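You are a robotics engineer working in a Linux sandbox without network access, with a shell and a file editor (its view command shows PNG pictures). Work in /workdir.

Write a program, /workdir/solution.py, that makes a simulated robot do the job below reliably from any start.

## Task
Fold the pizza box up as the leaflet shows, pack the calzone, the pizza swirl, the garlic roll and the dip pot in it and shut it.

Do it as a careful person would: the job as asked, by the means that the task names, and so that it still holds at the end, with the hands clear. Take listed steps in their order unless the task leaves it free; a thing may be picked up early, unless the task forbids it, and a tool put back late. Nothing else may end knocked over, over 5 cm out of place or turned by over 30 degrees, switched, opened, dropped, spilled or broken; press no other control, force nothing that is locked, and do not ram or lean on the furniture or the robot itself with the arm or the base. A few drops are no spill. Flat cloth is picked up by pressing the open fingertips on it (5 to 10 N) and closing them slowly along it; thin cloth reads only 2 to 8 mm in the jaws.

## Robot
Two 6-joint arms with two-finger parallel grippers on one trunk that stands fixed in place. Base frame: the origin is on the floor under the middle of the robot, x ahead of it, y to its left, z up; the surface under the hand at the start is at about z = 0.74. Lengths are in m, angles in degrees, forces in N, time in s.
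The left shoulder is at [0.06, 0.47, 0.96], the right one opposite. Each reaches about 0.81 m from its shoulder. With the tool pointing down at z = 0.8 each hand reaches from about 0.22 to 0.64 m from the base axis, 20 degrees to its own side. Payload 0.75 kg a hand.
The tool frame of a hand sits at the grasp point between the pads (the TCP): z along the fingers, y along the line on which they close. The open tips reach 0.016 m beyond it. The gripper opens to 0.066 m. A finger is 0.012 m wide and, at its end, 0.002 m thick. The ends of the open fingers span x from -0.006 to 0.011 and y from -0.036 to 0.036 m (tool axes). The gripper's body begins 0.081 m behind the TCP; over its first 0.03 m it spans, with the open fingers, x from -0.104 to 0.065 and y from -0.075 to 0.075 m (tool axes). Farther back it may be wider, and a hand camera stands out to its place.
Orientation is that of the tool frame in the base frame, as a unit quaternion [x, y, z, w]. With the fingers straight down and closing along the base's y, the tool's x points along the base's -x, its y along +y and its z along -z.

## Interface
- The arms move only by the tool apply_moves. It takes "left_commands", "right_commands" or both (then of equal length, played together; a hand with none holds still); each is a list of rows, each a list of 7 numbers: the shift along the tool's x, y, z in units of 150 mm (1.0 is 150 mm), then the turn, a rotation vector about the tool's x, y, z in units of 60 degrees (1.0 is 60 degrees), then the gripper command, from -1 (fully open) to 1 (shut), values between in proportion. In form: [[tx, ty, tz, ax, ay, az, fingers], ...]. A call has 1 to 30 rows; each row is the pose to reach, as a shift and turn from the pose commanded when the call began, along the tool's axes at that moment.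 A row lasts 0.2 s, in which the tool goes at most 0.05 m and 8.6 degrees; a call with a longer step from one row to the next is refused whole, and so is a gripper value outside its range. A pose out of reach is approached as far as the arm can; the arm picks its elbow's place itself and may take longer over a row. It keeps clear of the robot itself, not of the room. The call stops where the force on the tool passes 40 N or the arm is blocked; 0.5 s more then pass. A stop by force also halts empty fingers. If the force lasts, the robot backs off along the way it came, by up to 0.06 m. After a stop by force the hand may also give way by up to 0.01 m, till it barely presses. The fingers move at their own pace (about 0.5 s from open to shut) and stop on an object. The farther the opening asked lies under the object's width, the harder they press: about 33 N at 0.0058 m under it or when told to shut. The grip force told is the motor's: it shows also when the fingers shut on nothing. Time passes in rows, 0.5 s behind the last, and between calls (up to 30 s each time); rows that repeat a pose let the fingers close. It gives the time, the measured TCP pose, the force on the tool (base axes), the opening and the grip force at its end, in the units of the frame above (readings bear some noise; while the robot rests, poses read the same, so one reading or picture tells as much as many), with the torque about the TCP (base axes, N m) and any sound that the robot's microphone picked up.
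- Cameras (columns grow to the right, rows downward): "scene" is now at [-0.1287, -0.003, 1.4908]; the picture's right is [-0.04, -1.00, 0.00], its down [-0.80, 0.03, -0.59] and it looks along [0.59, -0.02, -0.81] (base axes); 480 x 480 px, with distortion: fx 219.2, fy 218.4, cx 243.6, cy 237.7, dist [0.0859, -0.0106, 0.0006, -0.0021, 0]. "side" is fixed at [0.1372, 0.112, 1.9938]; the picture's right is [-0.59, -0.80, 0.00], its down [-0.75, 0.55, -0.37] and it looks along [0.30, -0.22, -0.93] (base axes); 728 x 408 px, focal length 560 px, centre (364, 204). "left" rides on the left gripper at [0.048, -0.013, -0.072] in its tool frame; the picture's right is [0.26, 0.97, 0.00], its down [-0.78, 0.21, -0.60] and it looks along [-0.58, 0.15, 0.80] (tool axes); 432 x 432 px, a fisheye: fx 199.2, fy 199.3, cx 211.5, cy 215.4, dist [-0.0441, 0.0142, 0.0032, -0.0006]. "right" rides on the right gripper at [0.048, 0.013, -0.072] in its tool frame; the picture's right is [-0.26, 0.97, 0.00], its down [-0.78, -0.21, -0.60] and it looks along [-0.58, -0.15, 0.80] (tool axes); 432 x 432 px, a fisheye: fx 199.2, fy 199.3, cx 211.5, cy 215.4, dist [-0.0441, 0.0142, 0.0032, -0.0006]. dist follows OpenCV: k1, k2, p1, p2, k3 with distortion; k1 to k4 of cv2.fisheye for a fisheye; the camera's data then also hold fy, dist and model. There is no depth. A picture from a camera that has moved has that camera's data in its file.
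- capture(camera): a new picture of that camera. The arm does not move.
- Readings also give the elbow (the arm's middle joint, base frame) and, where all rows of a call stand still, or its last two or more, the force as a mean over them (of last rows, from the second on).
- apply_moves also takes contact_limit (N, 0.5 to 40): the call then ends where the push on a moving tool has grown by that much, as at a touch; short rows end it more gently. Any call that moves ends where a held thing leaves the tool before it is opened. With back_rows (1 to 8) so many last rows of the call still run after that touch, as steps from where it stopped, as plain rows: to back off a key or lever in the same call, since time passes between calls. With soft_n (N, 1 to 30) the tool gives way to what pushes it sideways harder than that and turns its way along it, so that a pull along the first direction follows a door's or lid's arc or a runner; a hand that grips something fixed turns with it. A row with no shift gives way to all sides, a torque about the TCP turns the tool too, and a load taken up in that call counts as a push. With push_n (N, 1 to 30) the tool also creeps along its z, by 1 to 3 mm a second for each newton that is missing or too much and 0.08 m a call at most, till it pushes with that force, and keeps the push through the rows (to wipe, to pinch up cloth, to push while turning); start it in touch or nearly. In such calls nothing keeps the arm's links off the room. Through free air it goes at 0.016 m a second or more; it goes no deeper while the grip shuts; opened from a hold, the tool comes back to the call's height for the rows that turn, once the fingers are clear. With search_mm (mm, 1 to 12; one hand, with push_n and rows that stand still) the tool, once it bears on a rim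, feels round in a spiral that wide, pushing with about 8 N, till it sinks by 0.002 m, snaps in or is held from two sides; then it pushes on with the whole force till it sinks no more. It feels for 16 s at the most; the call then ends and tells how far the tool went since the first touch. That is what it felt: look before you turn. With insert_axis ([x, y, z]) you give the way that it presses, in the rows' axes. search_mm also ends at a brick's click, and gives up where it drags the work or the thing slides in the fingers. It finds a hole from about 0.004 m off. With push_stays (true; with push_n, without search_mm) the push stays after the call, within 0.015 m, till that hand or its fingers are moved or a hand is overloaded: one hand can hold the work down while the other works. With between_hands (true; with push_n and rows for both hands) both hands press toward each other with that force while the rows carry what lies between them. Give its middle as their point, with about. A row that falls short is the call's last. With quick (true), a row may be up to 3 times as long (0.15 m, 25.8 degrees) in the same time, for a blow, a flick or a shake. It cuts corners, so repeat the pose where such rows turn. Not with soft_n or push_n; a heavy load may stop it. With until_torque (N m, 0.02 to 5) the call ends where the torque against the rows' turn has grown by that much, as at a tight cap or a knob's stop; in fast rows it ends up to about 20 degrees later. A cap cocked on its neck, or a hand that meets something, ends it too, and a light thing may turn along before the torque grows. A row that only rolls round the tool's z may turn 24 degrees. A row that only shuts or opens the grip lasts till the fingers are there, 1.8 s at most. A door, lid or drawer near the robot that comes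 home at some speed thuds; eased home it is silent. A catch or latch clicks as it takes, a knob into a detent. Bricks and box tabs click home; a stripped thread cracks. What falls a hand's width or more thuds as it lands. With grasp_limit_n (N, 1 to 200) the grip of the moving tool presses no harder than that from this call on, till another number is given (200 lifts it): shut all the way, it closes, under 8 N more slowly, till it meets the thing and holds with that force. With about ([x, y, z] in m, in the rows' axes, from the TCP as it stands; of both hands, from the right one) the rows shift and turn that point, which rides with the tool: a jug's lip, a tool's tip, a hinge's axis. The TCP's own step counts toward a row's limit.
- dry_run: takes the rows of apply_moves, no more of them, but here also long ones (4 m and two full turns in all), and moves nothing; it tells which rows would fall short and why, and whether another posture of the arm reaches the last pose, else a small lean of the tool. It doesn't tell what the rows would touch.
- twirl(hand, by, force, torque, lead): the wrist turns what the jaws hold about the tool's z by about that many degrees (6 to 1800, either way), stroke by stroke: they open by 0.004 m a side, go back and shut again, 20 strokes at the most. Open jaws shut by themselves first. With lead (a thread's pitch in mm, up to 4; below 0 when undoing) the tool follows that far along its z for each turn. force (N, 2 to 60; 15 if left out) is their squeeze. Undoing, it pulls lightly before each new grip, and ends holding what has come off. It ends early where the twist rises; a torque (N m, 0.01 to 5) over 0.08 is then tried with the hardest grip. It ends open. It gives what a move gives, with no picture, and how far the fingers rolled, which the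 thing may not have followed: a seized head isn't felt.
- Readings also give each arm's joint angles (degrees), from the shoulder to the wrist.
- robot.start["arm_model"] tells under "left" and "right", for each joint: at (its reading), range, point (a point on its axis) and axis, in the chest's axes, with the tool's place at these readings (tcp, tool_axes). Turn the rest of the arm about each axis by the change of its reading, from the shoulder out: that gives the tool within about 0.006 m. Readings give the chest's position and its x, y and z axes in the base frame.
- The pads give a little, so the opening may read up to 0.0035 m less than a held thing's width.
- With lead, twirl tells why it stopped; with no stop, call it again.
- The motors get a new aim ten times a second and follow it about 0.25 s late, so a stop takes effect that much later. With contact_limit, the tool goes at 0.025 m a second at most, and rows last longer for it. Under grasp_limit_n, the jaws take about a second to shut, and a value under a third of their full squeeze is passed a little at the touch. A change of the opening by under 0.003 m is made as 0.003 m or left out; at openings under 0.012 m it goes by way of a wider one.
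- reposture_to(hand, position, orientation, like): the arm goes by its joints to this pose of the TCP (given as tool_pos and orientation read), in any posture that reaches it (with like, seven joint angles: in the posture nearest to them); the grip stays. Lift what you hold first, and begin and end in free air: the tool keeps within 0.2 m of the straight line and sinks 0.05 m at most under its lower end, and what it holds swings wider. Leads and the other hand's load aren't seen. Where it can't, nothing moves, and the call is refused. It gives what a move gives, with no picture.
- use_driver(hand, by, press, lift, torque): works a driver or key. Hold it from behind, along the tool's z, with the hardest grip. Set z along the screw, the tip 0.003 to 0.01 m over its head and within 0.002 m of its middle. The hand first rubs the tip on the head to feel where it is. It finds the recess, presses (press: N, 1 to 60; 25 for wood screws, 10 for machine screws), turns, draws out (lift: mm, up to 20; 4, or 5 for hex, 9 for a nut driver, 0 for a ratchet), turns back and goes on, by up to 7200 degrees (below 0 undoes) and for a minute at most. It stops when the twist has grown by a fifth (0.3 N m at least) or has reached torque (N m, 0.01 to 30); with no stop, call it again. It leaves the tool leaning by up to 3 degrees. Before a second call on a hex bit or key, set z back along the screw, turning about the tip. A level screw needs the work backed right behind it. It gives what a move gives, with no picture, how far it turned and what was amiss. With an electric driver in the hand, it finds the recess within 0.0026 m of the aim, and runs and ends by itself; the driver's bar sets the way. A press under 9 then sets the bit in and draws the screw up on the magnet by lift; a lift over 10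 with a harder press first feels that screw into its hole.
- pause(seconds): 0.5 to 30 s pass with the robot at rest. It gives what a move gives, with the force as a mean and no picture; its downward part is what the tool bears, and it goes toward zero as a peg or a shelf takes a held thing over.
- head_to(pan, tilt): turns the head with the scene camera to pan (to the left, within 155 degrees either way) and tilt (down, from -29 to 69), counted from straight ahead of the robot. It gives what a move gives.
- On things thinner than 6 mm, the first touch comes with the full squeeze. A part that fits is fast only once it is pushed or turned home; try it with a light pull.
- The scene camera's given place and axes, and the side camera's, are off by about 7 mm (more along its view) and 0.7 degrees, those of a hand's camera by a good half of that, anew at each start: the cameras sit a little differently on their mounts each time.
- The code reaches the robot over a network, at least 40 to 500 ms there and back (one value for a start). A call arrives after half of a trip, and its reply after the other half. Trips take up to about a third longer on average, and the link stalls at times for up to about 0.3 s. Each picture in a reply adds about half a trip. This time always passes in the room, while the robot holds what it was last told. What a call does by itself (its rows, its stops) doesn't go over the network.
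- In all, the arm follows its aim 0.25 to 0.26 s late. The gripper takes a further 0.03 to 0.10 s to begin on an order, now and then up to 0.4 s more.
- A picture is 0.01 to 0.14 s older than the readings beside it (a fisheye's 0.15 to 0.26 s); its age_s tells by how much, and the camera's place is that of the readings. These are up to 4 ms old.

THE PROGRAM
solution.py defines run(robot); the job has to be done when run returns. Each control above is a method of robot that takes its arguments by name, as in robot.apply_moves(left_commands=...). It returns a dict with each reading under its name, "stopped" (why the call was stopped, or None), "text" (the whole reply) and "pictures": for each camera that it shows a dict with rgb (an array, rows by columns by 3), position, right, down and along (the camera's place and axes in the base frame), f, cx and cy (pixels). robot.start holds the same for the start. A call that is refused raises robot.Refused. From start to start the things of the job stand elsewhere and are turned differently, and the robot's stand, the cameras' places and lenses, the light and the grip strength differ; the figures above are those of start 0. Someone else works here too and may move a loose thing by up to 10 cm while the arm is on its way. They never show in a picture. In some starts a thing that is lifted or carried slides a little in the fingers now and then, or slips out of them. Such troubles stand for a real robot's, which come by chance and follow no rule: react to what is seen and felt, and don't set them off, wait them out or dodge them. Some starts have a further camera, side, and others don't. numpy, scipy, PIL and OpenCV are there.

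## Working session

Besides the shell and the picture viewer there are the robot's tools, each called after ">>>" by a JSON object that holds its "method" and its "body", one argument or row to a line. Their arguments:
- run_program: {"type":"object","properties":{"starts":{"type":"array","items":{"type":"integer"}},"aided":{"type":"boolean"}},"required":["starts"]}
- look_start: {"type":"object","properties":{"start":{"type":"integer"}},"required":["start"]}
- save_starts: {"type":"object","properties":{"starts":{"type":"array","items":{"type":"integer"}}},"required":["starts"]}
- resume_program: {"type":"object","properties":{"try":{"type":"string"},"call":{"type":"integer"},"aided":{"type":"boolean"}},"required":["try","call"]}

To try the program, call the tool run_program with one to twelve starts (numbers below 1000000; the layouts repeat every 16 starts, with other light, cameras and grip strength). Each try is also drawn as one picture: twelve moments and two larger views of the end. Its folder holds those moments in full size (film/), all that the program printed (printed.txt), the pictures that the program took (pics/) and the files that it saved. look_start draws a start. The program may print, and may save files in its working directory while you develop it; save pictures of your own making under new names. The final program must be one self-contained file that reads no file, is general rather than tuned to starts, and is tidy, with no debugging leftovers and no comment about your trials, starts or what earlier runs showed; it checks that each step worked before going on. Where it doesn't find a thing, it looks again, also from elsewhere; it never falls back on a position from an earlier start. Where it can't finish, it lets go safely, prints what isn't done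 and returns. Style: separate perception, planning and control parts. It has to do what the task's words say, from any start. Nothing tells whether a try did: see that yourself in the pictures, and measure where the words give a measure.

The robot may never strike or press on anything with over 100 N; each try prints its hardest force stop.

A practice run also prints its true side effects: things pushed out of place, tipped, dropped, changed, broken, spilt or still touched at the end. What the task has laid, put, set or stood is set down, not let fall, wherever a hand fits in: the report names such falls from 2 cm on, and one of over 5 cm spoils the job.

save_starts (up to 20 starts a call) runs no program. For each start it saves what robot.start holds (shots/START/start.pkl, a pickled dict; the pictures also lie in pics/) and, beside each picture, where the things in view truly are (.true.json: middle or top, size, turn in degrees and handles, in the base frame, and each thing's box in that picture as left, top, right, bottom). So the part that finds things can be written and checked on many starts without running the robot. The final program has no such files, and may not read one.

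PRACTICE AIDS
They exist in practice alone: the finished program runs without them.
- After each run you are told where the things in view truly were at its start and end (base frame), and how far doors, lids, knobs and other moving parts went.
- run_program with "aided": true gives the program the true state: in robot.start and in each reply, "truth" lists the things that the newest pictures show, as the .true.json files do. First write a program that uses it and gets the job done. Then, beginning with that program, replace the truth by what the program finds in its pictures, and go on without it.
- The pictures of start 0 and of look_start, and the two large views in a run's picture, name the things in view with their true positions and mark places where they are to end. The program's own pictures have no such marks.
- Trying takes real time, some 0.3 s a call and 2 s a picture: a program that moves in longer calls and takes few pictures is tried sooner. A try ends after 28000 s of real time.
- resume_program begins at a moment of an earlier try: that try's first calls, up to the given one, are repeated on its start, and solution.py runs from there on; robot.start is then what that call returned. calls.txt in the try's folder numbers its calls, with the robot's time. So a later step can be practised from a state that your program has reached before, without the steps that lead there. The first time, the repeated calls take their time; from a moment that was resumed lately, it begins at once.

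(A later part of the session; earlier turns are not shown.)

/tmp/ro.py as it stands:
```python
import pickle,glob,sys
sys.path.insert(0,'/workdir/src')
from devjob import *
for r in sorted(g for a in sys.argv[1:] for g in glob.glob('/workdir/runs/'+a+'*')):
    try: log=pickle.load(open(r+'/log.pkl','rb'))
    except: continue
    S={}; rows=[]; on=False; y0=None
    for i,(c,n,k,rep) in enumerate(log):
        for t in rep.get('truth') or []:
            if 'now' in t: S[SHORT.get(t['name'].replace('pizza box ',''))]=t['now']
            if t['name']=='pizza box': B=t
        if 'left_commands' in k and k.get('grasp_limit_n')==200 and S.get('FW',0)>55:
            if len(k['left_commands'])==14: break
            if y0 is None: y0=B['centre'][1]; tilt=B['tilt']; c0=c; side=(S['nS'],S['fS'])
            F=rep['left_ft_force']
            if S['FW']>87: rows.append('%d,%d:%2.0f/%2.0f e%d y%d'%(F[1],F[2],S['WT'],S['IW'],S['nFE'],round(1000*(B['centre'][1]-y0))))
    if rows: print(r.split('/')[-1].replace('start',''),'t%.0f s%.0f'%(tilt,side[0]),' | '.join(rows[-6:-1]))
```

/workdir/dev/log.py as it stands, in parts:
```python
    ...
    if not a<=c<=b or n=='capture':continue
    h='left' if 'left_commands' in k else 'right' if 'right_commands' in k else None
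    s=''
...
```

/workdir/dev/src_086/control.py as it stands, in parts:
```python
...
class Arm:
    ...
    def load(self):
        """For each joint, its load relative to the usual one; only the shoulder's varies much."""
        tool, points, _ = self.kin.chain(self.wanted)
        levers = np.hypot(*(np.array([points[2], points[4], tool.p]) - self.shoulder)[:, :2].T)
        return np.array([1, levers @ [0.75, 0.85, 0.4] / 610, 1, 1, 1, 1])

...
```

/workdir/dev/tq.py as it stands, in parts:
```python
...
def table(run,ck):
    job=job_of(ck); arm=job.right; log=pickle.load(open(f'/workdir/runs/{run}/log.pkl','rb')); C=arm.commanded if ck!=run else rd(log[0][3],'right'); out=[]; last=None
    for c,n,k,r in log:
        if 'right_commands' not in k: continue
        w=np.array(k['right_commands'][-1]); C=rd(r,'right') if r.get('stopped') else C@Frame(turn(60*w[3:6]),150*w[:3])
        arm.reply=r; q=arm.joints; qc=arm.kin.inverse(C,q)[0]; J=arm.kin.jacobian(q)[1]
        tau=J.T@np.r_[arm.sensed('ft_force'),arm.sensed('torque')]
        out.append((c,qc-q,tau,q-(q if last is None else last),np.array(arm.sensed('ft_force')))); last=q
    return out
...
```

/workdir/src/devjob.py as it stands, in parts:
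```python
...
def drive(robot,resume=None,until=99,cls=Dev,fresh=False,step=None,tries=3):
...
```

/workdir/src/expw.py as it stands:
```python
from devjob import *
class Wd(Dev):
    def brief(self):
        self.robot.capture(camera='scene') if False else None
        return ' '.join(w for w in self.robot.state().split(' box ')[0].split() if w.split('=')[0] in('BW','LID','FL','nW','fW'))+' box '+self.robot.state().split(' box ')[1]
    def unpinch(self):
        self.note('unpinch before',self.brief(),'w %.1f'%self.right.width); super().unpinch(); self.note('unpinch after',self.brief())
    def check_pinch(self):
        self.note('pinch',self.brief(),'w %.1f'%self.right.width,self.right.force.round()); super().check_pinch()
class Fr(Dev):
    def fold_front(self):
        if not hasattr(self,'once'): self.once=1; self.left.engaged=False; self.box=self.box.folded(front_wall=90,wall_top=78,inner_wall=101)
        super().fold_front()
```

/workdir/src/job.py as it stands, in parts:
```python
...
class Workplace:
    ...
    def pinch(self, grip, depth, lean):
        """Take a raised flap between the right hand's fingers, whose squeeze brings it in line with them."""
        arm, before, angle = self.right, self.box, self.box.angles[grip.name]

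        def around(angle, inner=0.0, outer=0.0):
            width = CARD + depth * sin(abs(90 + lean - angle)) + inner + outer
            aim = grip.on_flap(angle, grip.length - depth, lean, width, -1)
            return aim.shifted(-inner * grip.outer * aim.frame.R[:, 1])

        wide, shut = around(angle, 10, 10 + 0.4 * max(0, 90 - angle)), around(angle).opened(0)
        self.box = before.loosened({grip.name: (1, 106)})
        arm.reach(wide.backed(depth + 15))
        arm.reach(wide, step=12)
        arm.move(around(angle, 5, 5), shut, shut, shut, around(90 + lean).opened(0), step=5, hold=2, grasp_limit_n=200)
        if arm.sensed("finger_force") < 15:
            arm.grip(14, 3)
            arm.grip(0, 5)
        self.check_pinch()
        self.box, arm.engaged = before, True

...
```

```bash
cd /workdir; python /tmp/ro.py 086 089 | cut -c1-200; grep -n "" runs/089_start131/detail.txt | grep -n "done" | head -12; ls runs/092_start96 runs/092_start96/film | head -40
```

```text
089_131 t0 s89 10,6:36/13 e92 y0 | 10,6:64/12 e92 y0 | 11,6:88/10 e93 y0 | 12,5:93/14 e93 y0 | 14,6:98/21 e93 y0
089_134 t0 s90 10,6:28/13 e93 y0 | 9,6:54/13 e100 y0 | 8,6:78/12 e94 y0 | 11,7:94/12 e94 y0 | 14,7:98/16 e93 y0
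089_136 t0 s90 9,6:29/13 e92 y0 | 9,5:53/12 e94 y0 | 8,4:76/12 e94 y0 | 11,6:93/11 e93 y0 | 15,6:97/17 e93 y0
089_138 t0 s90 10,6:29/13 e93 y0 | 9,7:52/12 e94 y0 | 9,6:77/11 e94 y0 | 12,7:91/11 e94 y0 | 13,6:96/16 e93 y0
089_141 t0 s89 10,6:33/13 e94 y0 | 8,5:58/13 e96 y0 | 9,5:80/11 e96 y0 | 12,6:88/15 e95 y0 | 14,7:91/24 e94 y-1
089_142 t0 s90 10,5:34/13 e92 y0 | 8,5:59/12 e93 y-1 | 7,5:82/10 e93 y-1 | 9,5:93/13 e93 y-1 | 10,6:97/19 e93 y-1
089_143 t0 s90 11,5:31/13 e92 y0 | 9,5:55/12 e92 y0 | 10,5:77/11 e92 y0 | 13,4:92/11 e92 y0 | 16,6:98/17 e91 y0
089_96 t3 s92 7,8:34/13 e100 y0 | 16,12:52/12 e111 y-1 | 13,6:67/26 e102 y-2 | 11,6:71/39 e94 y-1 | 21,7:71/49 e94 y-1
2:2:68 t123 done survey the table
18:18:219 t418 done fold up the far side
33:33:351 t674 done fold up the near side
40:40:393 t756 done turn in the near back ear
44:44:412 t796 done turn in the far back ear
48:48:431 t841 done turn in the near front ear
55:55:476 t927 done turn in the far front ear
66:66:584 t1120 done lock the front wall
88:88:776 t1453 done raise the lid
99:99:864 t1692 done turn in the far wing
106:106:910 t1811 done turn in the near wing
110:110:930 t1860 done turn in the flap
runs/092_start96:
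calls.txt
data.pkl
detail.txt
film
film.png
log.pkl
pics
printed.txt
solution.py

runs/092_start96/film:
00_1137s.png
01_1265s.png
02_1333s.png
03_1479s.png
04_1642s.png
05_1820s.png
06_1920s.png
07_2109s.png
08_2335s.png
09_2594s.png
10_2731s.png
11_2990s.png
```

```bash
cd /workdir; cat > solution.py <<'E'
import sys; sys.path.insert(0,'/workdir/src')
from expw import *
def run(robot): drive(robot,resume='089_start96/ck_7.pkl',until=8,cls=Dev,tries=1)
E
grep done runs/089_start96/detail.txt; python dev/log.py 089_start131 545 584 FW,WT,IW,nFE,fFE
```

```text
69 t119 done survey the table
220 t397 done fold up the far side
354 t636 done fold up the near side
398 t715 done turn in the near back ear
417 t752 done turn in the far back ear
435 t795 done turn in the near front ear
481 t876 done turn in the far front ear
545 r7 282,-261,48 F5,4,-0 w2/32 c0,-4,1 FW=44 nFE=89 WT=1 IW=1 fFE=89 box=381,-220,742,y-10,t0 
546 r6 277,-187,49 F-5,-5,4 w2/32 c-3,0,-2 box=363,-123,742,y4,t0 
547 r2 274,-183,50 F6,4,-7 w2/32 c-3,-1,2 box=360,-118,743,y4,t1 
548 r2 275,-185,51 F5,5,-7 w2/32 c0,-4,2 box=362,-120,743,y3,t1 
549 r4 275,-186,47 F-1,0,9 w2/32 c-6,-10,-10 box=361,-121,741,y4,t0 
550 l13 304,24,166 F-5,6,0 w66/0 c1,-8,0 
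551 pause0.5 
553 l8 312,82,80 F-4,3,4 w0/25 c0,0,-5 
554 l2 311,82,78 F1,0,4 w0/25 c-6,1,-8 
555 l2 306,84,74 F1,-1,3 w0/24 c-6,1,-7 
556 l5 312,57,75 F-5,6,3 w0/25 c-3,-4,-3 
557 l6 309,29,91 F-4,8,2 w20/0 c-3,-6,1 FW=69 WT=2 IW=2 
558 l2 308,28,91 F-2,1,2 w20/0 c-2,0,-3 
559 l4 311,16,86 F-4,9,4 w50/0 c-4,-5,-1 FW=83 WT=4 IW=3 
560 l2 310,17,84 F3,-3,-7 w50/0 c-1,-2,8 FW=81 
561 l5 312,-2,84 F-4,11,3 w56/0 c-6,-6,-1 FW=90 nFE=90 WT=11 IW=9 fFE=90 
562 l5 314,-19,74 F-4,10,6 w50/0 c-6,-5,-2 FW=91 nFE=93 WT=36 IW=13 fFE=93 
563 l2 313,-19,74 F3,-4,-5 w50/0 c-3,-3,8 IW=11 
564 l4 312,-27,62 F-5,11,6 w50/0 c-4,-4,-3 WT=64 IW=12 
565 l2 311,-27,63 F-2,2,-2 w50/0 c-2,-4,9 IW=11 
566 l7 308,-32,56 F-5,11,6 w46/0 c-5,-1,-4 WT=88 IW=10 fFE=94 
567 l2 309,-34,58 F6,-8,-4 w47/0 c-4,-2,7 WT=86 IW=8 
568 l7 306,-37,57 F-7,12,6 w44/0 c-5,-1,-7 WT=93 IW=14 
569 l2 307,-37,57 F6,-7,-0 w44/0 c-5,-3,5 IW=12 
570 l5 306,-41,52 F-7,15,7 w40/0 c-5,1,-7 WT=98 IW=21 fFE=93 
571 l2 306,-41,52 F8,-15,2 w41/0 c-6,-1,3 IW=22 
572 l3 306,-37,45 F2,-2,11 w33/4 c-5,2,-11 IW=37 box=361,-122,741,y4,t0 
573 l2 306,-38,45 F3,-5,2 w33/4 c0,0,0 nFE=92 IW=38 box=362,-122,741,y4,t0 STOP
574 l2 306,-37,45 F8,-12,4 w33/4 c-6,-3,-1 IW=37 
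575 l4 303,-38,31 F-4,10,7 w36/0 c-6,0,-11 IW=48 fFE=92 
576 l2 302,-39,29 F-4,9,6 w35/4 c-3,0,-8 FW=90 IW=50 
577 l2 303,-39,29 F4,-6,-5 w34/4 c4,-2,9 nFE=91 IW=51 box=362,-122,742,y4,t0 
578 l14 305,-26,31 F7,-15,-2 w8/28 c0,1,3 nFE=90 WT=71 IW=109 fFE=90 box=364,-123,742,y3,t0 
579 l16 305,-26,31 F4,-8,16 w8/28 c-6,13,-29 WT=72 
580 l21 305,-25,30 F-2,3,9 w9/9 c-4,8,-19 WT=80 IW=100 
581 l5 302,-21,27 F1,-3,-5 w30/0 c3,-5,11 IW=99 box=364,-123,742,y4,t0 
582 l5 305,-25,129 F0,1,-5 w30/0 c1,-2,12 
583 r5 277,-187,48 F-1,-2,-4 w24/0 c-5,-4,-6 
584 r4 281,-203,111 F6,6,-5 w24/0 c-6,-8,-6 
```

>>> {"method": "resume_program", "body": {
  "try": "089_start96",
  "call": 481,
  "aided": true
}}

```text
start 96: the program ran to its end; ended at 1716 s after 442 calls; force stops 0; side effects: none; picture: runs/093_start96/film.png
truly, at the start (base frame, m): pizza box middle [0.423, -0.202, 0.741], turned -170.0 degrees; calzone middle [0.406, 0.088, 0.762], turned -84.0 degrees; pizza box inside top [0.424, -0.204, 0.743], turned -170.0 degrees; pizza swirl middle [0.486, 0.088, 0.76], turned -50.0 degrees; garlic roll middle [0.566, 0.088, 0.762], turned -90.0 degrees; dip pot middle [0.644, 0.089, 0.762], turned -80.0 degrees; folded class t-shirt middle [0.526, 0.273, 0.791], turned -90.0 degrees; folded class t-shirt middle [0.528, 0.28, 0.771], turned -89.0 degrees; cooling board middle [0.526, 0.088, 0.745], turned -90.0 degrees; folded class t-shirt middle [0.516, 0.274, 0.75], turned -91.0 degrees; pizza box inner wall middle [0.394, -0.03, 0.741], turned to 0.0 degrees (shut 90.0, open 0.0); pizza box wall top middle [0.399, -0.056, 0.741], turned to -0.0 degrees (shut 90.0, open 0.0); pizza box right front ear middle [0.289, -0.101, 0.741], turned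 to -0.0 degrees (shut 90.0, open 0.0); pizza box right side middle [0.309, -0.221, 0.741], turned to 0.0 degrees (shut 90.0, open 0.0); pizza box front wall middle [0.403, -0.083, 0.741], turned to -0.0 degrees (shut 90.0, open 0.0); pizza box left front ear middle [0.517, -0.062, 0.741], turned to -0.0 degrees (shut 90.0, open 0.0)
truly, at the end (base frame, m): pizza box middle [0.345, -0.14, 0.741], turned -171.0 degrees; calzone middle [0.406, 0.088, 0.762], turned -84.0 degrees; pizza box inside top [0.345, -0.142, 0.743], turned -171.0 degrees; pizza swirl middle [0.486, 0.088, 0.76], turned -50.0 degrees; garlic roll middle [0.566, 0.088, 0.762], turned -90.0 degrees; dip pot middle [0.644, 0.089, 0.762], turned -80.0 degrees; pizza box lid flap middle [0.401, -0.483, 0.742], turned to -0.0 degrees (shut 90.0, open 0.0); pizza box right lid wing middle [0.279, -0.394, 0.742], turned to 0.2 degrees (shut 90.0, open 0.0); pizza box lid middle [0.383, -0.374, 0.742], turned to -0.1 degrees (shut 90.0, open 0.0); pizza box left lid wing middle [0.488, -0.36, 0.742], turned to 0.0 degrees (shut 90.0, open 0.0); pizza box right back ear middle [0.297, -0.244, 0.765], turned to 86.4 degrees (shut 90.0, open 0.0); pizza box back wall middle [0.364, -0.26, 0.742], turned to 0.1 degrees (shut 90.0, open 0.0); folded class t-shirt middle [0.526, 0.273, 0.791], turned -90.0 degrees; pizza box left back ear middle [0.425, -0.225, 0.766], turned to 83.8 degrees (shut 90.0, open 0.0); folded class t-shirt middle [0.528, 0.28, 0.771], turned -89.0 degrees; folded class t-shirt middle [0.516, 0.274, 0.75], turned -91.0 degrees
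truly, parts that move: pizza box inner wall turns from 90 (shut) to 0 (open) degrees: 0 at the start, 0 to 127.3 on the way, 58.1 at the end; pizza box wall top turns from 90 (shut) to 0 (open) degrees: -0 at the start, -34.7 to 71.8 on the way, -0.7 at the end; pizza box right front ear turns from 90 (shut) to 0 (open) degrees: -0 at the start, -67.2 to 162.4 on the way, 89.6 at the end; pizza box right side turns from 90 (shut) to 0 (open) degrees: 0 at the start, 0 to 158.8 on the way, 91.9 at the end; pizza box front wall turns from 90 (shut) to 0 (open) degrees: -0 at the start, -1.1 to 90.6 on the way, 51.7 at the end; pizza box left front ear turns from 90 (shut) to 0 (open) degrees: -0 at the start, -28.6 to 162 on the way, 93.7 at the end; pizza box right back ear turns from 90 (shut) to 0 (open) degrees: 0 at the start, -67.7 to 164.2 on the way, 86.4 at the end; pizza box back wall turns from 90 (shut) to 0 (open) degrees: -0 at the start, -1.1 to 2.5 on the way, 0.1 at the end
FAIL lock the front wall 917 the front wall's tabs do not click home fold_front
923 t1716 END lock the front wall  | IW=58 nFE=90 nS=92 FW=52 fFE=94 nBE=86 fS=89 fBE=84 box 345 -140 741 yaw 9 tilt 0
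wall 355
```

```bash
cd /workdir; head -20 runs/093_start96/detail.txt | cut -c1-200; python dev/log.py 093_start96 535 600 FW,WT,IW,nFE,fFE,nS,fS
```

```text
482 t878 station Scoop [ 387.  -297.2   -0.9] -> [ 386. -247.    8.]
486 t887 look 1 at [ 387.  -294.    -0.9] moved [-0.   3.2 -0. ] err [-1.2 -4.1 -0.2] 
501 t907 look 1 at [ 388.  -243.     8.8] moved [2.  4.  0.8] err [-1.7 -3.1 -0.4] 
515 t927 look 1 at [ 386. -242.    9.] moved [-0.3  4.1  0.6] err [-1.1 -2.9 -0.1] 
541 t979 look 2 at [ 385.  -244.     9.8] moved [0.1 0.9 0.9] err [-2.3 -3.1 -0.1] FW 47(-14) WT 1(+14) IW 1(+14) BAD
544 t986 look 1 at [ 385.  -244.     9.8] moved [2.3 3.1 0.1] err [-1.8 -3.4 -0.7] 
558 t1006 look 1 at [ 347. -137.    9.] moved [1. 3. 1.] err [ 5.6 -4.7  0.4] 
601 t1089 station Seat [ 352.6 -141.7    9.4] -> [ 393. -140.    8.]
605 t1097 look 1 at [ 346.  -136.     9.7] moved [-6.6  5.7  0.3] err [-0.4 -1.  -0.2] 
619 t1116 look 1 at [ 393.  -140.     8.5] moved [0.  0.  0.5] err [  0.3 -14.2   0.1] BAD
633 t1139 look 2 at [ 390.  -140.     8.8] moved [-3.3 14.2  0.2] err [-1.2 -2.8  0.1] FW 51(-2) WT 40(+12) IW 69(-17) BAD
636 t1146 look 1 at [ 390.  -140.     8.8] moved [ 1.2  2.8 -0.1] err [-1.1 -2.3 -0.1] 
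648 t1164 look 1 at [ 344. -136.    9.] moved [-2.  4.  1.] err [ 4.1 -6.2 -0.4] 
691 t1268 station Seat [ 348.1 -142.2    8.6] -> [ 393. -140.    8.]
695 t1276 look 1 at [ 345.  -137.     9.5] moved [-3.1  5.2  0.9] err [-0.3 -0.8 -0.1] 
711 t1296 look 1 at [ 394.  -140.     8.8] moved [1.  0.  0.8] err [-6.2 32.8  0.1] BAD
723 t1316 look 2 at [ 391.  -140.     9.4] moved [  3.2 -32.8   0.5] err [-0.  -3.2 -0.1] FW 25(+4) WT 4(+27) IW 67(-36) BAD
726 t1324 look 1 at [ 391.  -140.     9.4] moved [0.  3.2 0.1] err [-0.9 -3.4 -0.2] 
739 t1342 look 1 at [ 397. -224.    9.] moved [3. 2. 1.] err [-1.4 -2.6 -0.8] 
765 t1394 look 2 at [ 396.  -226.     8.5] moved [0.4 0.6 0.3] err [-3.6 -3.8  0.1] FW 45(-9) WT 4(+35) IW 66(-28) BAD
535 l16 326,489,293 F5,-1,-0 w66/0 c-1,1,5 IW=1 WT=1 nFE=90 FW=47 fFE=89 fS=88 nS=90 box=385,-244,741,y10,t0 
536 r22 369,-126,189 F-7,-9,-1 w66/0 c-1,0,-10 
537 pause0.5 
539 r26 370,-126,188 F3,3,1 w66/0 c-3,-2,-8 
540 pause0.5 
542 r16 289,-323,135 F6,3,-2 w66/0 c-3,-7,-6 
543 pause0.5 
545 r4 304,-332,77 F-6,-0,2 w23/0 c-1,-8,-7 
546 r2 308,-333,79 F1,1,-5 w23/0 c0,-7,-4 
547 r2 307,-333,78 F-3,-1,2 w23/0 c-4,-6,-7 
548 r4 304,-320,45 F1,-0,4 w23/0 c-8,-8,-9 
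549 r2 304,-321,45 F-6,-3,0 w23/0 c-3,-7,-7 
550 r2 306,-320,46 F2,-0,-3 w23/0 c-4,-8,-6 
551 r7 304,-321,46 F4,1,-0 w2/33 c-5,-8,-5 box=384,-244,742,y10,t0 
552 r7 267,-214,49 F-3,-3,4 w2/33 c-3,-3,-8 nS=89 box=348,-140,743,y9,t1 
553 r2 265,-212,49 F-4,-5,4 w2/33 c-5,-2,-8 box=347,-139,743,y9,t1 
554 r2 265,-212,49 F-5,-4,4 w2/33 c-5,-2,-8 box=347,-138,743,y9,t1 
555 r4 266,-212,45 F-1,-2,4 w2/33 c-8,-7,-11 nS=91 box=347,-137,744,y9,t2 
556 l14 271,-11,160 F-3,8,2 w66/0 c1,-9,15 nS=92 box=347,-137,745,y9,t3 
557 pause0.5 
559 l10 272,43,74 F-2,3,5 w0/26 c2,-10,11 
560 l2 267,42,71 F1,0,1 w0/26 c-3,-7,8 
561 l2 264,42,71 F4,-6,-6 w0/26 c-2,-8,17 
562 l5 272,15,70 F-3,8,2 w0/26 c0,-11,13 FW=51 
563 l3 271,4,82 F-0,2,-6 w0/25 c-1,-13,26 WT=2 FW=59 
564 l2 268,6,80 F-0,-0,-3 w0/26 c1,-7,17 FW=58 
565 l4 272,-5,86 F-3,8,5 w20/0 c-2,-12,16 IW=2 FW=72 
566 l2 272,-5,85 F0,-0,3 w20/0 c-1,-5,12 
567 l4 274,-16,79 F-4,10,4 w50/0 c-3,-11,15 IW=3 WT=3 FW=85 
568 l2 275,-17,81 F-0,-2,-1 w49/0 c0,-7,17 
569 l5 279,-35,76 F-5,12,4 w55/0 c-4,-12,16 IW=11 WT=13 FW=91 fFE=90 
570 l2 278,-34,76 F3,-4,-7 w55/0 c-5,-11,25 FW=90 box=347,-137,745,y10,t3 
571 l5 281,-50,66 F-4,10,7 w59/1 c-3,-11,12 IW=13 WT=36 nFE=91 FW=91 fFE=91 box=347,-137,745,y9,t3 
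572 l2 281,-51,67 F2,-3,-4 w58/0 c-4,-10,23 IW=12 fFE=92 
573 l5 283,-58,56 F-3,8,6 w56/1 c-5,-10,11 WT=59 nFE=92 
574 l2 283,-58,57 F6,-6,-3 w56/0 c-7,-10,21 IW=11 
575 l7 287,-60,52 F-6,14,6 w46/0 c-4,-11,12 IW=28 WT=69 FW=90 
576 l2 287,-60,52 F4,-5,1 w47/3 c-6,-15,25 IW=27 box=347,-137,744,y9,t3 
577 l7 289,-64,50 F-6,16,6 w44/0 c-5,-11,12 IW=41 WT=71 box=347,-137,744,y9,t2 
578 l2 289,-64,50 F1,1,-1 w43/6 c-8,-16,26 
579 l5 290,-65,47 F-10,25,9 w40/4 c-5,-12,11 IW=51 WT=72 
580 l2 290,-66,47 F5,-7,7 w41/6 c-8,-17,19 IW=50 WT=71 
581 l3 290,-64,47 F6,-11,9 w36/10 c-6,-14,15 IW=56 WT=70 box=347,-138,744,y9,t2 
582 l2 291,-63,34 F2,2,13 w34/6 c-12,-13,4 IW=74 WT=69 box=348,-138,744,y9,t2 
583 l4 289,-63,21 F-6,19,7 w33/4 c-11,-14,12 IW=80 WT=70 
584 l2 288,-63,18 F9,-16,0 w34/5 c-11,-18,24 IW=79 
585 l2 287,-63,22 F-2,12,-6 w34/5 c-12,-25,37 FW=89 fFE=91 box=347,-137,747,y10,t3 
586 l2 288,-63,24 F2,5,-4 w34/6 c-13,-27,38 box=347,-137,748,y10,t3 
587 l14 287,-52,19 F8,-16,-0 w8/19 c-3,-13,28 IW=111 WT=69 nFE=90 FW=90 fFE=90 box=348,-139,745,y9,t3 
588 l16 287,-52,19 F1,-2,16 w8/19 c-7,-1,-7 IW=112 box=348,-139,744,y10,t2 
589 l21 287,-52,19 F4,-9,10 w8/19 c-5,-6,3 WT=68 box=348,-139,744,y10,t3 
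590 l4 283,-53,22 F5,-13,-3 w16/2 c1,-13,30 IW=108 WT=63 FW=89 box=345,-136,744,y10,t2 
591 l8 284,-50,27 F5,-11,-8 w8/33 c1,-17,36 IW=116 WT=64 FW=90 box=346,-136,746,y10,t3 
592 l17 284,-50,24 F-1,2,16 w8/33 c-5,-2,-6 IW=115 WT=65 box=346,-137,745,y10,t3 
593 l21 284,-50,24 F-5,13,11 w9/9 c-3,-6,4 
594 l4 285,-53,19 F-2,5,3 w16/1 c-1,-10,16 IW=109 WT=63 
595 l9 285,-50,28 F2,-2,-10 w8/33 c1,-17,40 IW=117 box=347,-137,746,y9,t3 
596 l17 285,-50,26 F-4,9,17 w8/34 c-5,-1,-6 box=347,-137,745,y10,t3 
597 l21 284,-50,25 F-5,13,10 w9/8 c-3,-5,4 IW=116 
598 l5 285,-53,23 F2,-4,-1 w30/1 c-1,-11,25 IW=104 WT=59 FW=89 box=346,-137,745,y10,t3 
599 l5 283,-56,134 F-1,2,-6 w30/0 c-1,-7,33 IW=69 WT=40 FW=52 fFE=89 box=346,-136,745,y10,t3 
600 r5 264,-211,45 F-2,-3,-0 w24/0 c-4,-4,-7 box=346,-136,742,y10,t0 
```

```bash
cd /workdir; cat > /tmp/tl.py <<'E'
import pickle,sys
sys.path.insert(0,'/workdir/src')
from devjob import *
log=pickle.load(open('/workdir/runs/%s/log.pkl'%sys.argv[1],'rb'))
for c,n,k,r in log:
    if int(sys.argv[2])<=c<=int(sys.argv[3]) and r.get('truth'):
        T={SHORT.get(t['name'].replace('pizza box ',''),t['name']):t for t in r['truth']}
        R=Rotation.from_quat(r['right_orientation']).as_matrix()
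        print(c,*['%s z%.0f %s'%(q,1000*T[q]['centre'][2]-740,'%.1f'%T[q]['now'] if 'now' in T[q] else 't%.1f'%T[q]['tilt']) for q in('pizza box','nS','fS','FW','BW','LID') if q in T],'ty',R[:,1].round(3),'tz',R[:,2].round(3),r['right_torque'],r['right_joint angles'])
E
python /tmp/tl.py 093_start96 549 558; python /tmp/tl.py 089_start131 544 551; cat src/control.py
```

```text
549 pizza box z1 t0.0 nS z26 89.8 fS z26 87.9 FW z19 47.2 BW z2 0.1 LID z2 -0.1 ty [-1.  -0.2 -0. ] tz [-0.1  0.3 -0.9] [-0.02, -0.13, 0.03] [17.8, 13.2, 0.0, 138.9, 40.6, 31.1, -118.0]
550 pizza box z1 t0.0 nS z26 89.8 fS z26 87.9 FW z19 47.2 BW z2 0.1 LID z2 -0.1 ty [-1.  -0.2 -0. ] tz [-0.   0.3 -0.9] [0.03, 0.04, -0.07] [17.8, 13.2, 0.0, 138.9, 41.4, 30.7, -118.8]
551 pizza box z2 t0.0 nS z26 89.8 fS z26 87.9 FW z19 47.1 BW z2 -0.1 LID z2 0.1 ty [-1.  -0.2 -0. ] tz [-0.   0.3 -0.9] [0.0, -0.17, 0.03] [17.8, 13.1, 0.0, 139.0, 40.8, 30.9, -118.4]
552 pizza box z3 t1.0 nS z28 88.8 fS z26 87.9 FW z20 47.0 BW z4 -0.7 LID z3 -0.2 ty [-1.  -0.1 -0. ] tz [-0.   0.3 -0.9] [-0.1, 0.1, 0.0] [41.5, 14.4, 0.0, 135.0, 41.6, 24.3, -94.7]
553 pizza box z3 t1.0 nS z28 88.9 fS z26 87.9 FW z20 47.0 BW z3 -0.1 LID z3 -0.0 ty [-1.  -0.1 -0. ] tz [-0.   0.3 -0.9] [-0.06, -0.12, -0.04] [41.5, 14.5, 0.0, 135.0, 42.5, 24.6, -95.5]
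554 pizza box z3 t1.0 nS z28 89.1 fS z26 87.9 FW z20 47.0 BW z3 -0.2 LID z3 -0.0 ty [-1.  -0.1 -0. ] tz [-0.   0.3 -0.9] [-0.08, -0.08, -0.09] [41.5, 14.7, 0.0, 134.9, 42.5, 24.7, -95.5]
555 pizza box z4 t2.0 nS z25 91.4 fS z32 87.9 FW z21 47.0 BW z5 -0.1 LID z6 0.1 ty [-1.  -0.2 -0. ] tz [-0.   0.3 -0.9] [0.33, 0.08, 0.03] [41.7, 15.3, 0.0, 134.8, 42.4, 24.0, -96.2]
556 pizza box z5 t3.0 nS z25 91.7 FW z21 47.0 BW z6 0.0 ty [-1.  -0.2 -0. ] tz [-0.   0.3 -0.9] [0.06, 0.0, -0.03] [41.8, 15.3, 0.0, 134.7, 42.3, 23.9, -96.2]
557 pizza box z5 t3.0 nS z25 91.7 FW z21 47.0 BW z6 0.0 ty [-1.  -0.2 -0. ] tz [-0.   0.3 -0.9] [0.03, -0.03, -0.09] [41.8, 15.3, 0.0, 134.7, 42.3, 23.9, -96.2]
544 pizza box z1 t0.0 nS z26 89.6 fS z26 86.9 FW z18 44.3 BW z2 0.1 LID z2 -0.1 ty [-1.   0.1 -0. ] tz [ 0.1  0.4 -0.9] [0.04, 0.09, 0.09] [33.2, 11.4, 0.0, 142.1, 52.6, 19.1, -98.8]
545 pizza box z2 t0.0 nS z27 89.4 fS z26 86.9 FW z19 44.2 BW z2 0.1 LID z2 0.0 ty [-1.   0.1 -0. ] tz [ 0.1  0.4 -0.9] [-0.01, -0.09, 0.0] [33.2, 11.2, 0.0, 142.1, 52.5, 19.5, -98.8]
546 pizza box z2 t0.0 nS z26 90.0 fS z26 86.9 FW z18 44.1 BW z3 -0.7 LID z2 -0.1 ty [-1.  -0.1 -0. ] tz [-0.   0.3 -0.9] [0.04, 0.02, -0.1] [43.4, 17.4, 0.0, 129.8, 40.5, 25.5, -89.7]
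547 pizza box z3 t1.0 nS z28 88.8 fS z26 86.9 FW z19 44.1 BW z3 -0.3 LID z3 0.0 ty [-1.  -0.1 -0. ] tz [-0.   0.4 -0.9] [-0.07, 0.03, 0.21] [44.4, 17.2, 0.0, 129.9, 40.7, 24.8, -89.6]
548 pizza box z3 t1.0 nS z29 88.6 fS z26 86.9 FW z20 44.1 BW z3 0.1 LID z3 0.0 ty [-1.  -0.1 -0. ] tz [-0.   0.4 -0.9] [-0.01, 0.09, 0.1] [44.1, 16.9, 0.0, 130.2, 41.2, 24.7, -89.6]
549 pizza box z1 t0.0 nS z26 89.4 fS z26 86.9 FW z18 44.1 BW z1 0.1 LID z2 -0.1 ty [-1.  -0.1 -0. ] tz [-0.   0.4 -0.9] [0.36, 0.0, -0.01] [44.1, 17.4, 0.0, 130.3, 41.3, 24.2, -90.6]
550 pizza box z1 t0.0 nS z26 89.4 FW z18 44.1 BW z1 0.1 ty [-1.  -0.1 -0. ] tz [-0.   0.4 -0.9] [0.15, -0.05, -0.03] [44.1, 17.4, 0.0, 130.3, 41.1, 24.2, -90.6]
551 pizza box z1 t0.0 nS z26 89.4 FW z18 44.1 BW z1 0.1 ty [-1.  -0.1 -0. ] tz [-0.   0.4 -0.9] [0.11, -0.05, -0.08] [44.1, 17.4, 0.0, 130.3, 41.1, 24.2, -90.5]
from plans import *

# ---------------------------------------------------------------------------
# Control: the arms
# ---------------------------------------------------------------------------

JOINT_STIFFNESS = np.array([58, 345, 295, 13, 48, 36.0])
JOINT_FRICTION = np.array([0.25, 0.15, 0.37, 0.3, 0.22, 0.3])


class Arm:
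    """One arm, in true coordinates.

    `zero` holds the calibrated errors of the joint readings. Commands lead the wanted joint angles
    by the friction lag of each joint and by the give that the wanted wrench causes.
    """

    def __init__(self, robot, name):
        self.robot, self.name, self.reply = robot, name, robot.start
        chest = Frame(np.array(robot.start["chest axes"]).T, 1000 * np.array(robot.start["chest position"]))
        self.kin = Kinematics(robot.start["arm_model"][name], Frame(p=chest.p))
        self.shoulder = self.kin.points[1]
        self.zero, self.mount = np.zeros(6), Frame()
        self.seat = self.reading.inverse() @ stated_frame(robot.start["pictures"][name])
        self.sag = np.array([0, -0.35, 0, 0, 0, 0])
        self.engaged, self.adrift, self.clicks = False, False, 0
        self.restart(self.width)

    def restart(self, width, commanded=None):
        """Go on from the measured pose, which after a stop is also the commanded one."""
        self.commanded = commanded or self.reading
        self.wanted = self.joints
        self.lead = np.zeros(6)
        self.aim = Aim(self.frame, width)

    def calibrate(self, zero, mount):
        self.zero, self.mount = zero, mount
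        self.aim = replace(self.aim, frame=self.kin.forward(self.wanted + zero))

    def call(self, control, **arguments):
        self.reply = getattr(self.robot, control)(**arguments)
        self.clicks += str(self.reply.get("heard")).count("click")

    def sensed(self, key):
        return self.reply[f"{self.name}_{key}"]

    @property
    def reading(self):
        return Frame(Rotation.from_quat(self.sensed("orientation")).as_matrix(),
                     1000 * np.array(self.sensed("tool_pos")))

    @property
    def joints(self):
        return self.kin.inverse(self.reading, np.array(self.sensed("joint angles"))[Kinematics.JOINTS])[0]

    @property
    def frame(self):
        return self.kin.forward(self.joints + self.zero)

    @property
    def width(self):
        return 1000 * self.sensed("grip_width")

    @property
    def force(self):
        return np.array(self.reply.get(f"{self.name}_mean force", self.sensed("ft_force")))

    def contact_force(self):
        """The force on the tool after a move, less what the friction of shoulder and elbow adds to the reading."""
        falling, rising = self.lag
        shoulder, elbow = ((2 * self.lead - falling - rising) / (rising - falling))[1:3].clip(-1, 1)
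        return self.force - 6 * shoulder * Z - 6.5 * elbow * unit((self.aim.frame.p - self.shoulder) * [1, 1, 0])

    @property
    def load(self):
        """For each joint, its load relative to the usual one; only the shoulder's varies much."""
        tool, points, _ = self.kin.chain(self.wanted)
        levers = np.hypot(*(np.array([points[2], points[4], tool.p]) - self.shoulder)[:, :2].T)
        return np.array([1, levers @ [0.75, 0.85, 0.4] / 610, 1, 1, 1, 1])

    @property
    def lag(self):
        """How far each joint stays behind its command when falling and when rising."""
        load = self.load
        return self.sag * load + np.outer([-1, 1], JOINT_FRICTION + [0, 0.48 * load[1], 0, 0, 0, 0])

    def tip(self, side=0):
        return self.frame(fingertip(side, self.width))

    def solve(self, path, q=None):
        """The aims and joint readings along a path, closer where a joint turns fast; None if the arm cannot follow."""
        q = (self.wanted if q is None else q) + self.zero
        aims, angles, ahead = [replace(self.aim, frame=self.kin.forward(q))], [], path[::-1]
        while ahead:
            following, reached = self.kin.inverse(ahead[-1].frame, q)
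            if reached and np.abs(following - q).max() < 20:
                q = following
                aims.append(ahead.pop())
                angles.append(q - self.zero)
                continue
            between = aims[-1].way_to(ahead[-1], 0.5, 0.15)
            if len(between) < 2:
                return None
            ahead.append(between[len(between) // 2 - 1])
        return aims[1:], angles

    def posture(self, frame):
        """The joint readings for a tool frame with the elbow up and the wrist bent down, or None."""
        away = frame(-WRIST * Z) - self.shoulder
        upper, forearm = np.degrees(link_slopes(away))
        q = np.array([atan2(away[1], away[0]) * self.kin.axes[0][2], 78.8 - upper, 11.2 + upper - forearm, 0, 0, 0])
        pitch = np.cross(self.kin.forward(q).R[:, 2], frame.R[:, 2])
        for joint, column, wanted in ((3, 1, pitch), (4, 2, frame.R[:, 2]), (5, 1, frame.R[:, 1])):
            tool, _, axes = self.kin.chain(q)
            q[joint] = atan2(np.cross(tool.R[:, column], wanted) @ axes[joint], tool.R[:, column] @ wanted)
        q, reached = self.kin.inverse(frame, q)
        return q - self.zero if reached else None

    def flight(self, aim, start):
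        """The aims and joint readings on a way joint by joint, no lower or farther ahead than its ends; None if out of reach."""
        goal, first = self.posture(aim.frame), self.kin.forward(start + self.zero)
        if goal is None:
            return None
        shares = np.linspace(0, 1, 2 + int(max(np.abs(goal - start).max() / 7, norm(aim.frame.p - first.p) / 40)))[1:]
        angles = [start + (goal - start) * s for s in shares]
        for i, q in enumerate(angles):
            frame = self.kin.forward(q + self.zero)
            shift = (X * min(0, max(aim.frame.p[0], first.p[0]) + 20 - frame.p[0])
                     + Z * max(0, min(aim.frame.p[2], first.p[2]) - frame.p[2]))
            if norm(shift) > 5:
                angles[i] = self.kin.inverse(frame.shifted(shift), q + self.zero)[0] - self.zero
        return [Aim(self.kin.forward(q + self.zero), aim.width) for q in angles], angles

    def fly(self, aim):
        flight = self.flight(aim, self.wanted)
        if flight is None:
            raise Failure(f"the {self.name} arm cannot reach {np.round(aim.frame.p)}")
        self.play(*flight, 0)

    def move(self, *aims, step=25, swing=6, hold=1, **options):
        """Go through the aims on straight lines."""
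        path = []
        for aim in aims:
            path += (path[-1] if path else self.aim).way_to(aim, step, swing)
        way = self.solve(path)
        if way is None:
            raise Failure(f"the {self.name} arm cannot reach {np.round(aims[-1].frame.p)}")
        self.play(*way, hold, **options)

    def reach(self, *aims, **options):
        """Move to a point in free air and get there exactly."""
        self.move(*aims, **options)
        self.learn()
        self.settle()

    def grip(self, width, rows=4, **options):
        self.move(replace(self.aim, width=width), hold=rows, **options)

    def wait(self, seconds):
        self.call("pause", seconds=seconds)

    def play(self, path, angles, hold, **options):
        rows, self.travel = [], np.zeros(6)
        for aim, q in zip(path, angles):
            change, self.wanted = q - self.wanted, q
            self.travel = np.where(change * self.travel < 0, 0, self.travel) + change
            lag = np.where(change < 0, *self.lag)
            self.lead = self.lead + np.clip(np.abs(change) / 0.15, 0, 1) * (lag - self.lead)
            rows.append(self.row(aim))
        self.aim = path[-1]
        self.send(rows + rows[-1:] * hold, **options)

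    def row(self, aim):
        give = np.degrees(self.kin.jacobian(self.wanted + self.zero)[1].T @ aim.wrench / JOINT_STIFFNESS)
        return Aim(self.kin.forward(self.wanted + self.lead + give), aim.width)

    def send(self, rows, **options):
        """Play commands. A stop for a thing that left the fingers is passed over: holds are checked by the opening."""
        stops = 0
        while rows:
            steps = []
            for row in rows:
                steps += (steps[-1] if steps else Aim(self.commanded, row.width)).way_to(row, 48, 8.3)
            batch, rows, back = steps[:30], steps[30:], self.commanded.inverse()
            commands = [[*(back @ row.frame).p / 150, *turn_vector((back @ row.frame).R) / 60,
                         float(np.clip(1 - 2 * row.width / OPEN, -1, 1))] for row in batch]
            self.call("apply_moves", **{f"{self.name}_commands": commands}, **options)
            self.commanded, stop = batch[-1].frame, self.reply["stopped"] or ""
            slip = re.search(r"row (\d+).*held thing left", stop)
            short = self.short_row()
            if slip and stops < 4:
                self.commanded, rows, stops = self.reading, batch[min(int(slip[1]), len(batch)) - 1:] + rows, stops + 1
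            elif stop:
                self.restart(batch[-1].width)
                raise Failure(f"the {self.name} arm {stop}")
            elif short:
                self.commanded, self.adrift = batch[min(short, len(batch)) - 1].frame, True
                if norm(self.commanded.p - (batch + rows)[-1].frame.p) > 8:
                    self.restart(batch[-1].width, self.commanded)
                    raise Failure(f"the {self.name} arm fell short")
                return

    def short_row(self):
        """The number of the row that fell short in the last call, or None."""
        found = re.search(r"as far as the arm can: row (\d+)", self.reply["text"])
        return found and int(found[1])

    def realign(self):
        """After a row that fell short, make the robot's commanded pose the one that is kept here."""
        if self.adrift:
            with suppress(self.robot.Refused):
                self.call("reposture_to", hand=self.name, position=list(self.commanded.p / 1000),
                          orientation=list(Rotation.from_matrix(self.commanded.R).as_quat()), like=list(self.sensed("joint angles")))
                self.adrift = False

    def learn(self):
        """Learn the joints' sag from a move through free air."""
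        surprise = self.lead + self.wanted - self.joints - np.where(self.travel < 0, *self.lag)
        self.sag += 0.4 * surprise / self.load * ((np.abs(self.travel) > 0.3) & (np.abs(surprise) < 2))
        self.travel = np.zeros(6)

    def settle(self, tries=2, tolerance=0.8):
        """Nudge the joints that fell short."""
        for _ in range(tries):
            error = self.aim.frame.inverse() @ self.frame
            if self.short_row() or norm(error.p) < tolerance and norm(turn_vector(error.R)) < 0.4:
                break
            short = self.wanted - self.joints
            lead = self.lead + short
            lead = np.where(short > 0, np.maximum(lead, self.lag[1]), np.minimum(lead, self.lag[0]))
            self.lead = self.lead + np.clip(np.abs(short) / 0.15, 0, 1) * (lead - self.lead)
            self.send([self.row(self.aim)] * 2)

    def rest(self):
        """Take the lead out of the command, so that the arm does not creep on while it stands."""
        self.lead = self.lag.mean(0)
        self.send([self.row(self.aim)])

    def shoot(self):
        """A picture from the hand's camera, taken at rest."""
        self.wait(0.5)
        picture = self.robot.capture(camera=self.name)["pictures"][self.name]
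        return Shot(picture, self.kin, self.kin.inverse(stated_frame(picture) @ self.seat.inverse(), self.joints)[0], self.seat)

    def view(self):
        shot = self.shoot()
        return View(shot.picture, shot.frame(self.zero, self.mount))Traceback (most recent call last):
  File "/tmp/tl.py", line 8, in <module>
    R=Rotation.from_quat(r['right_orientation']).as_matrix()
                         ~^^^^^^^^^^^^^^^^^^^^^
KeyError: 'right_orientation'
```

```bash
cd /workdir; cat > /tmp/ro2.py <<'E'
import pickle,glob,sys
sys.path.insert(0,'/workdir/src')
from devjob import *
for r in sorted(g for a in sys.argv[1:] for g in glob.glob('/workdir/runs/'+a+'*')):
    try: log=pickle.load(open(r+'/log.pkl','rb'))
    except: continue
    S={}; Zs={}; on=False; top=0; out=None; lastr=None; hist=[]
    for i,(c,n,k,rep) in enumerate(log):
        for t in rep.get('truth') or []:
            q=SHORT.get(t['name'].replace('pizza box ',''))
            if 'now' in t: S[q]=t['now']; Zs[q]=1000*t['centre'][2]-740
            if t['name']=='pizza box': B=t
        if 'right_commands' in k and not on and S.get('FW',0)>30 and 'nS' in Zs: hist=(hist+[(rep['right_tool_pos'][2]*1000-740,Zs['nS'],S['nS'],rep['right_ft_force'][2],np.array(rep['right_ft_force']))])[-2:]
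        if 'left_commands' in k and k.get('grasp_limit_n')==200 and S.get('FW',0)>55 and hist:
            if not on: out='tilt %.0f nS %.1f fS %.1f zn %.0f zf %.0f box %.0f,%.0f'%(B['tilt'],S['nS'],S['fS'],Zs['nS'],Zs['fS'],1000*B['centre'][0],1000*B['centre'][1])+' | '+' > '.join('h%.0f zn%.1f a%.1f F%.0f,%.0f,%.0f'%(*h[:3],*h[4]) for h in hist)
            on=True; top=max(top,S['WT'])
            if len(k['left_commands'])==14: break
    if out: print(r.split('/')[-1].replace('start',''),'WT %.0f'%top,out)
E
python /tmp/ro2.py 07 08 09
```

```text
071_0 WT 98 tilt 1 nS 90.2 fS 88.9 zn 26 zf 26 box 369,-121 | h49 zn26.0 a90.0 F-2,-3,4 > h48 zn26.0 a90.0 F0,-3,12
071_2 WT 98 tilt 0 nS 89.8 fS 87.3 zn 26 zf 26 box 372,-109 | h49 zn28.0 a89.2 F-4,-2,3 > h46 zn26.0 a89.8 F-1,-0,10
071_5 WT 98 tilt 0 nS 90.0 fS 88.9 zn 26 zf 26 box 363,-116 | h49 zn29.0 a89.7 F-2,-4,3 > h46 zn26.0 a90.2 F-2,-4,8
071_8 WT 28 tilt 0 nS 89.9 fS 87.4 zn 26 zf 26 box 378,-124 | h48 zn30.0 a89.2 F6,5,-5 > h44 zn26.0 a90.1 F-1,-3,13
083_49 WT 99 tilt 0 nS 90.2 fS 87.8 zn 26 zf 26 box 355,-124 | h48 zn29.0 a89.2 F-4,-6,2 > h45 zn26.0 a90.1 F-3,-4,10
083_51 WT 98 tilt 0 nS 89.2 fS 87.4 zn 26 zf 26 box 362,-119 | h50 zn28.0 a89.0 F4,6,-6 > h48 zn26.0 a89.2 F0,1,14
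083_52 WT 98 tilt 0 nS 89.7 fS 87.4 zn 26 zf 26 box 366,-108 | h49 zn28.0 a89.0 F-5,-2,2 > h47 zn26.0 a89.7 F-5,-4,8
083_54 WT 98 tilt 0 nS 89.1 fS 88.4 zn 26 zf 26 box 376,-102 | h50 zn28.0 a89.1 F4,3,-0 > h48 zn26.0 a89.4 F-1,-0,7
083_55 WT 98 tilt 0 nS 89.7 fS 88.8 zn 26 zf 26 box 354,-127 | h50 zn29.0 a89.1 F-1,-0,2 > h48 zn26.0 a89.7 F-0,-0,12
083_57 WT 98 tilt 0 nS 89.9 fS 88.8 zn 26 zf 26 box 354,-120 | h48 zn30.0 a89.2 F1,2,-5 > h44 zn26.0 a89.7 F-1,-2,10
083_59 WT 98 tilt 0 nS 89.3 fS 89.0 zn 26 zf 26 box 327,-140 | h49 zn29.0 a88.8 F5,6,-4 > h46 zn26.0 a89.4 F1,-1,10
084_64 WT 98 tilt 1 nS 90.3 fS 87.6 zn 25 zf 26 box 348,-136 | h50 zn29.0 a89.1 F-2,-3,4 > h46 zn26.0 a89.3 F2,2,6
084_66 WT 98 tilt 0 nS 90.0 fS 86.0 zn 26 zf 26 box 363,-114 | h49 zn27.0 a89.6 F6,7,-5 > h48 zn26.0 a90.0 F-3,-1,12
084_67 WT 97 tilt 0 nS 89.2 fS 88.0 zn 26 zf 26 box 359,-106 | h50 zn27.0 a89.1 F5,5,-5 > h48 zn26.0 a89.3 F-3,-0,8
084_69 WT 98 tilt 0 nS 89.8 fS 87.6 zn 26 zf 26 box 348,-127 | h51 zn30.0 a89.0 F5,4,-2 > h47 zn26.0 a89.7 F1,1,10
084_72 WT 98 tilt 0 nS 89.9 fS 86.9 zn 26 zf 26 box 337,-143 | h47 zn30.0 a89.0 F-0,1,1 > h43 zn26.0 a89.8 F-2,0,4
084_76 WT 98 tilt 2 nS 91.9 fS 88.6 zn 25 zf 30 box 316,-156 | h50 zn29.0 a89.2 F-4,-4,2 > h47 zn25.0 a91.6 F-5,-2,11
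084_77 WT 98 tilt 0 nS 89.5 fS 86.2 zn 26 zf 26 box 385,-93 | h51 zn28.0 a89.2 F4,6,-4 > h48 zn26.0 a89.5 F-4,-3,13
084_78 WT 98 tilt 0 nS 90.0 fS 87.2 zn 26 zf 26 box 389,-82 | h52 zn29.0 a88.9 F-3,-2,0 > h48 zn26.0 a90.0 F-6,-6,7
085_74 WT 98 tilt 0 nS 89.8 fS 86.5 zn 26 zf 26 box 327,-165 | h49 zn29.0 a88.9 F-1,-1,2 > h46 zn26.0 a90.0 F-0,-2,11
085_79 WT 98 tilt 0 nS 89.5 fS 87.4 zn 26 zf 26 box 323,-161 | h48 zn30.0 a88.9 F0,1,1 > h44 zn26.0 a89.7 F3,1,11
085_81 WT 98 tilt 0 nS 90.1 fS 86.9 zn 26 zf 26 box 357,-124 | h49 zn29.0 a89.9 F-7,-4,3 > h46 zn26.0 a89.9 F-3,-0,6
085_83 WT 98 tilt 0 nS 89.2 fS 87.1 zn 26 zf 26 box 360,-117 | h52 zn30.0 a88.2 F3,4,-0 > h48 zn26.0 a89.2 F-1,0,9
085_84 WT 98 tilt 0 nS 89.6 fS 87.2 zn 26 zf 26 box 363,-109 | h48 zn27.0 a89.4 F4,4,-4 > h47 zn26.0 a89.7 F1,-0,15
085_86 WT 98 tilt 0 nS 89.5 fS 88.2 zn 26 zf 26 box 384,-97 | h49 zn29.0 a89.2 F2,1,1 > h46 zn26.0 a89.6 F1,1,8
085_87 WT 98 tilt 0 nS 89.3 fS 87.5 zn 26 zf 26 box 344,-143 | h50 zn28.0 a89.4 F-2,-1,3 > h46 zn26.0 a89.2 F-1,0,8
085_89 WT 98 tilt 0 nS 89.9 fS 86.3 zn 26 zf 26 box 356,-121 | h48 zn30.0 a89.1 F-6,-4,3 > h44 zn26.0 a89.9 F-0,-1,6
085_91 WT 98 tilt 0 nS 89.5 fS 87.4 zn 26 zf 26 box 336,-141 | h49 zn27.0 a89.6 F3,5,-6 > h47 zn26.0 a89.5 F-3,-1,11
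089_131 WT 98 tilt 0 nS 89.3 fS 86.9 zn 26 zf 26 box 361,-121 | h51 zn29.0 a88.6 F5,5,-7 > h48 zn26.0 a89.4 F0,1,9
089_134 WT 98 tilt 0 nS 89.8 fS 85.9 zn 26 zf 26 box 383,-95 | h50 zn30.0 a88.7 F-5,-5,3 > h46 zn26.0 a89.8 F-5,-6,8
089_136 WT 98 tilt 0 nS 89.7 fS 86.4 zn 26 zf 26 box 339,-140 | h47 zn30.0 a89.0 F-0,-0,-4 > h43 zn26.0 a89.7 F-1,-1,5
089_138 WT 98 tilt 0 nS 89.5 fS 86.7 zn 26 zf 26 box 328,-160 | h49 zn27.0 a89.8 F-3,-1,-3 > h46 zn26.0 a89.2 F-5,-3,8
089_141 WT 98 tilt 0 nS 89.4 fS 88.4 zn 26 zf 26 box 383,-100 | h50 zn27.0 a89.1 F6,4,-7 > h48 zn26.0 a89.5 F-2,-3,11
089_142 WT 98 tilt 0 nS 89.6 fS 88.6 zn 26 zf 26 box 386,-82 | h52 zn29.0 a88.8 F2,4,-1 > h48 zn26.0 a89.6 F2,2,10
089_143 WT 98 tilt 0 nS 89.5 fS 87.2 zn 26 zf 26 box 328,-160 | h48 zn29.0 a89.1 F0,-0,-6 > h45 zn26.0 a89.5 F-1,-1,3
089_96 WT 71 tilt 3 nS 92.0 fS 87.7 zn 24 zf 30 box 345,-135 | h50 zn29.0 a88.9 F-4,-4,4 > h46 zn25.0 a91.0 F-4,-4,6
090_96 WT 48 tilt 3 nS 92.0 fS 89.0 zn 24 zf 34 box 345,-140 | h49 zn29.0 a89.0 F-1,-1,1 > h45 zn24.0 a91.9 F-2,0,11
092_96 WT 64 tilt 2 nS 91.6 fS 88.9 zn 25 zf 31 box 352,-143 | h49 zn28.0 a89.2 F-4,-2,1 > h46 zn25.0 a90.5 F-3,-2,8
093_96 WT 72 tilt 3 nS 91.9 fS 87.9 zn 24 zf 32 box 347,-137 | h49 zn28.0 a89.1 F-5,-4,4 > h46 zn25.0 a91.4 F-2,-3,3
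```

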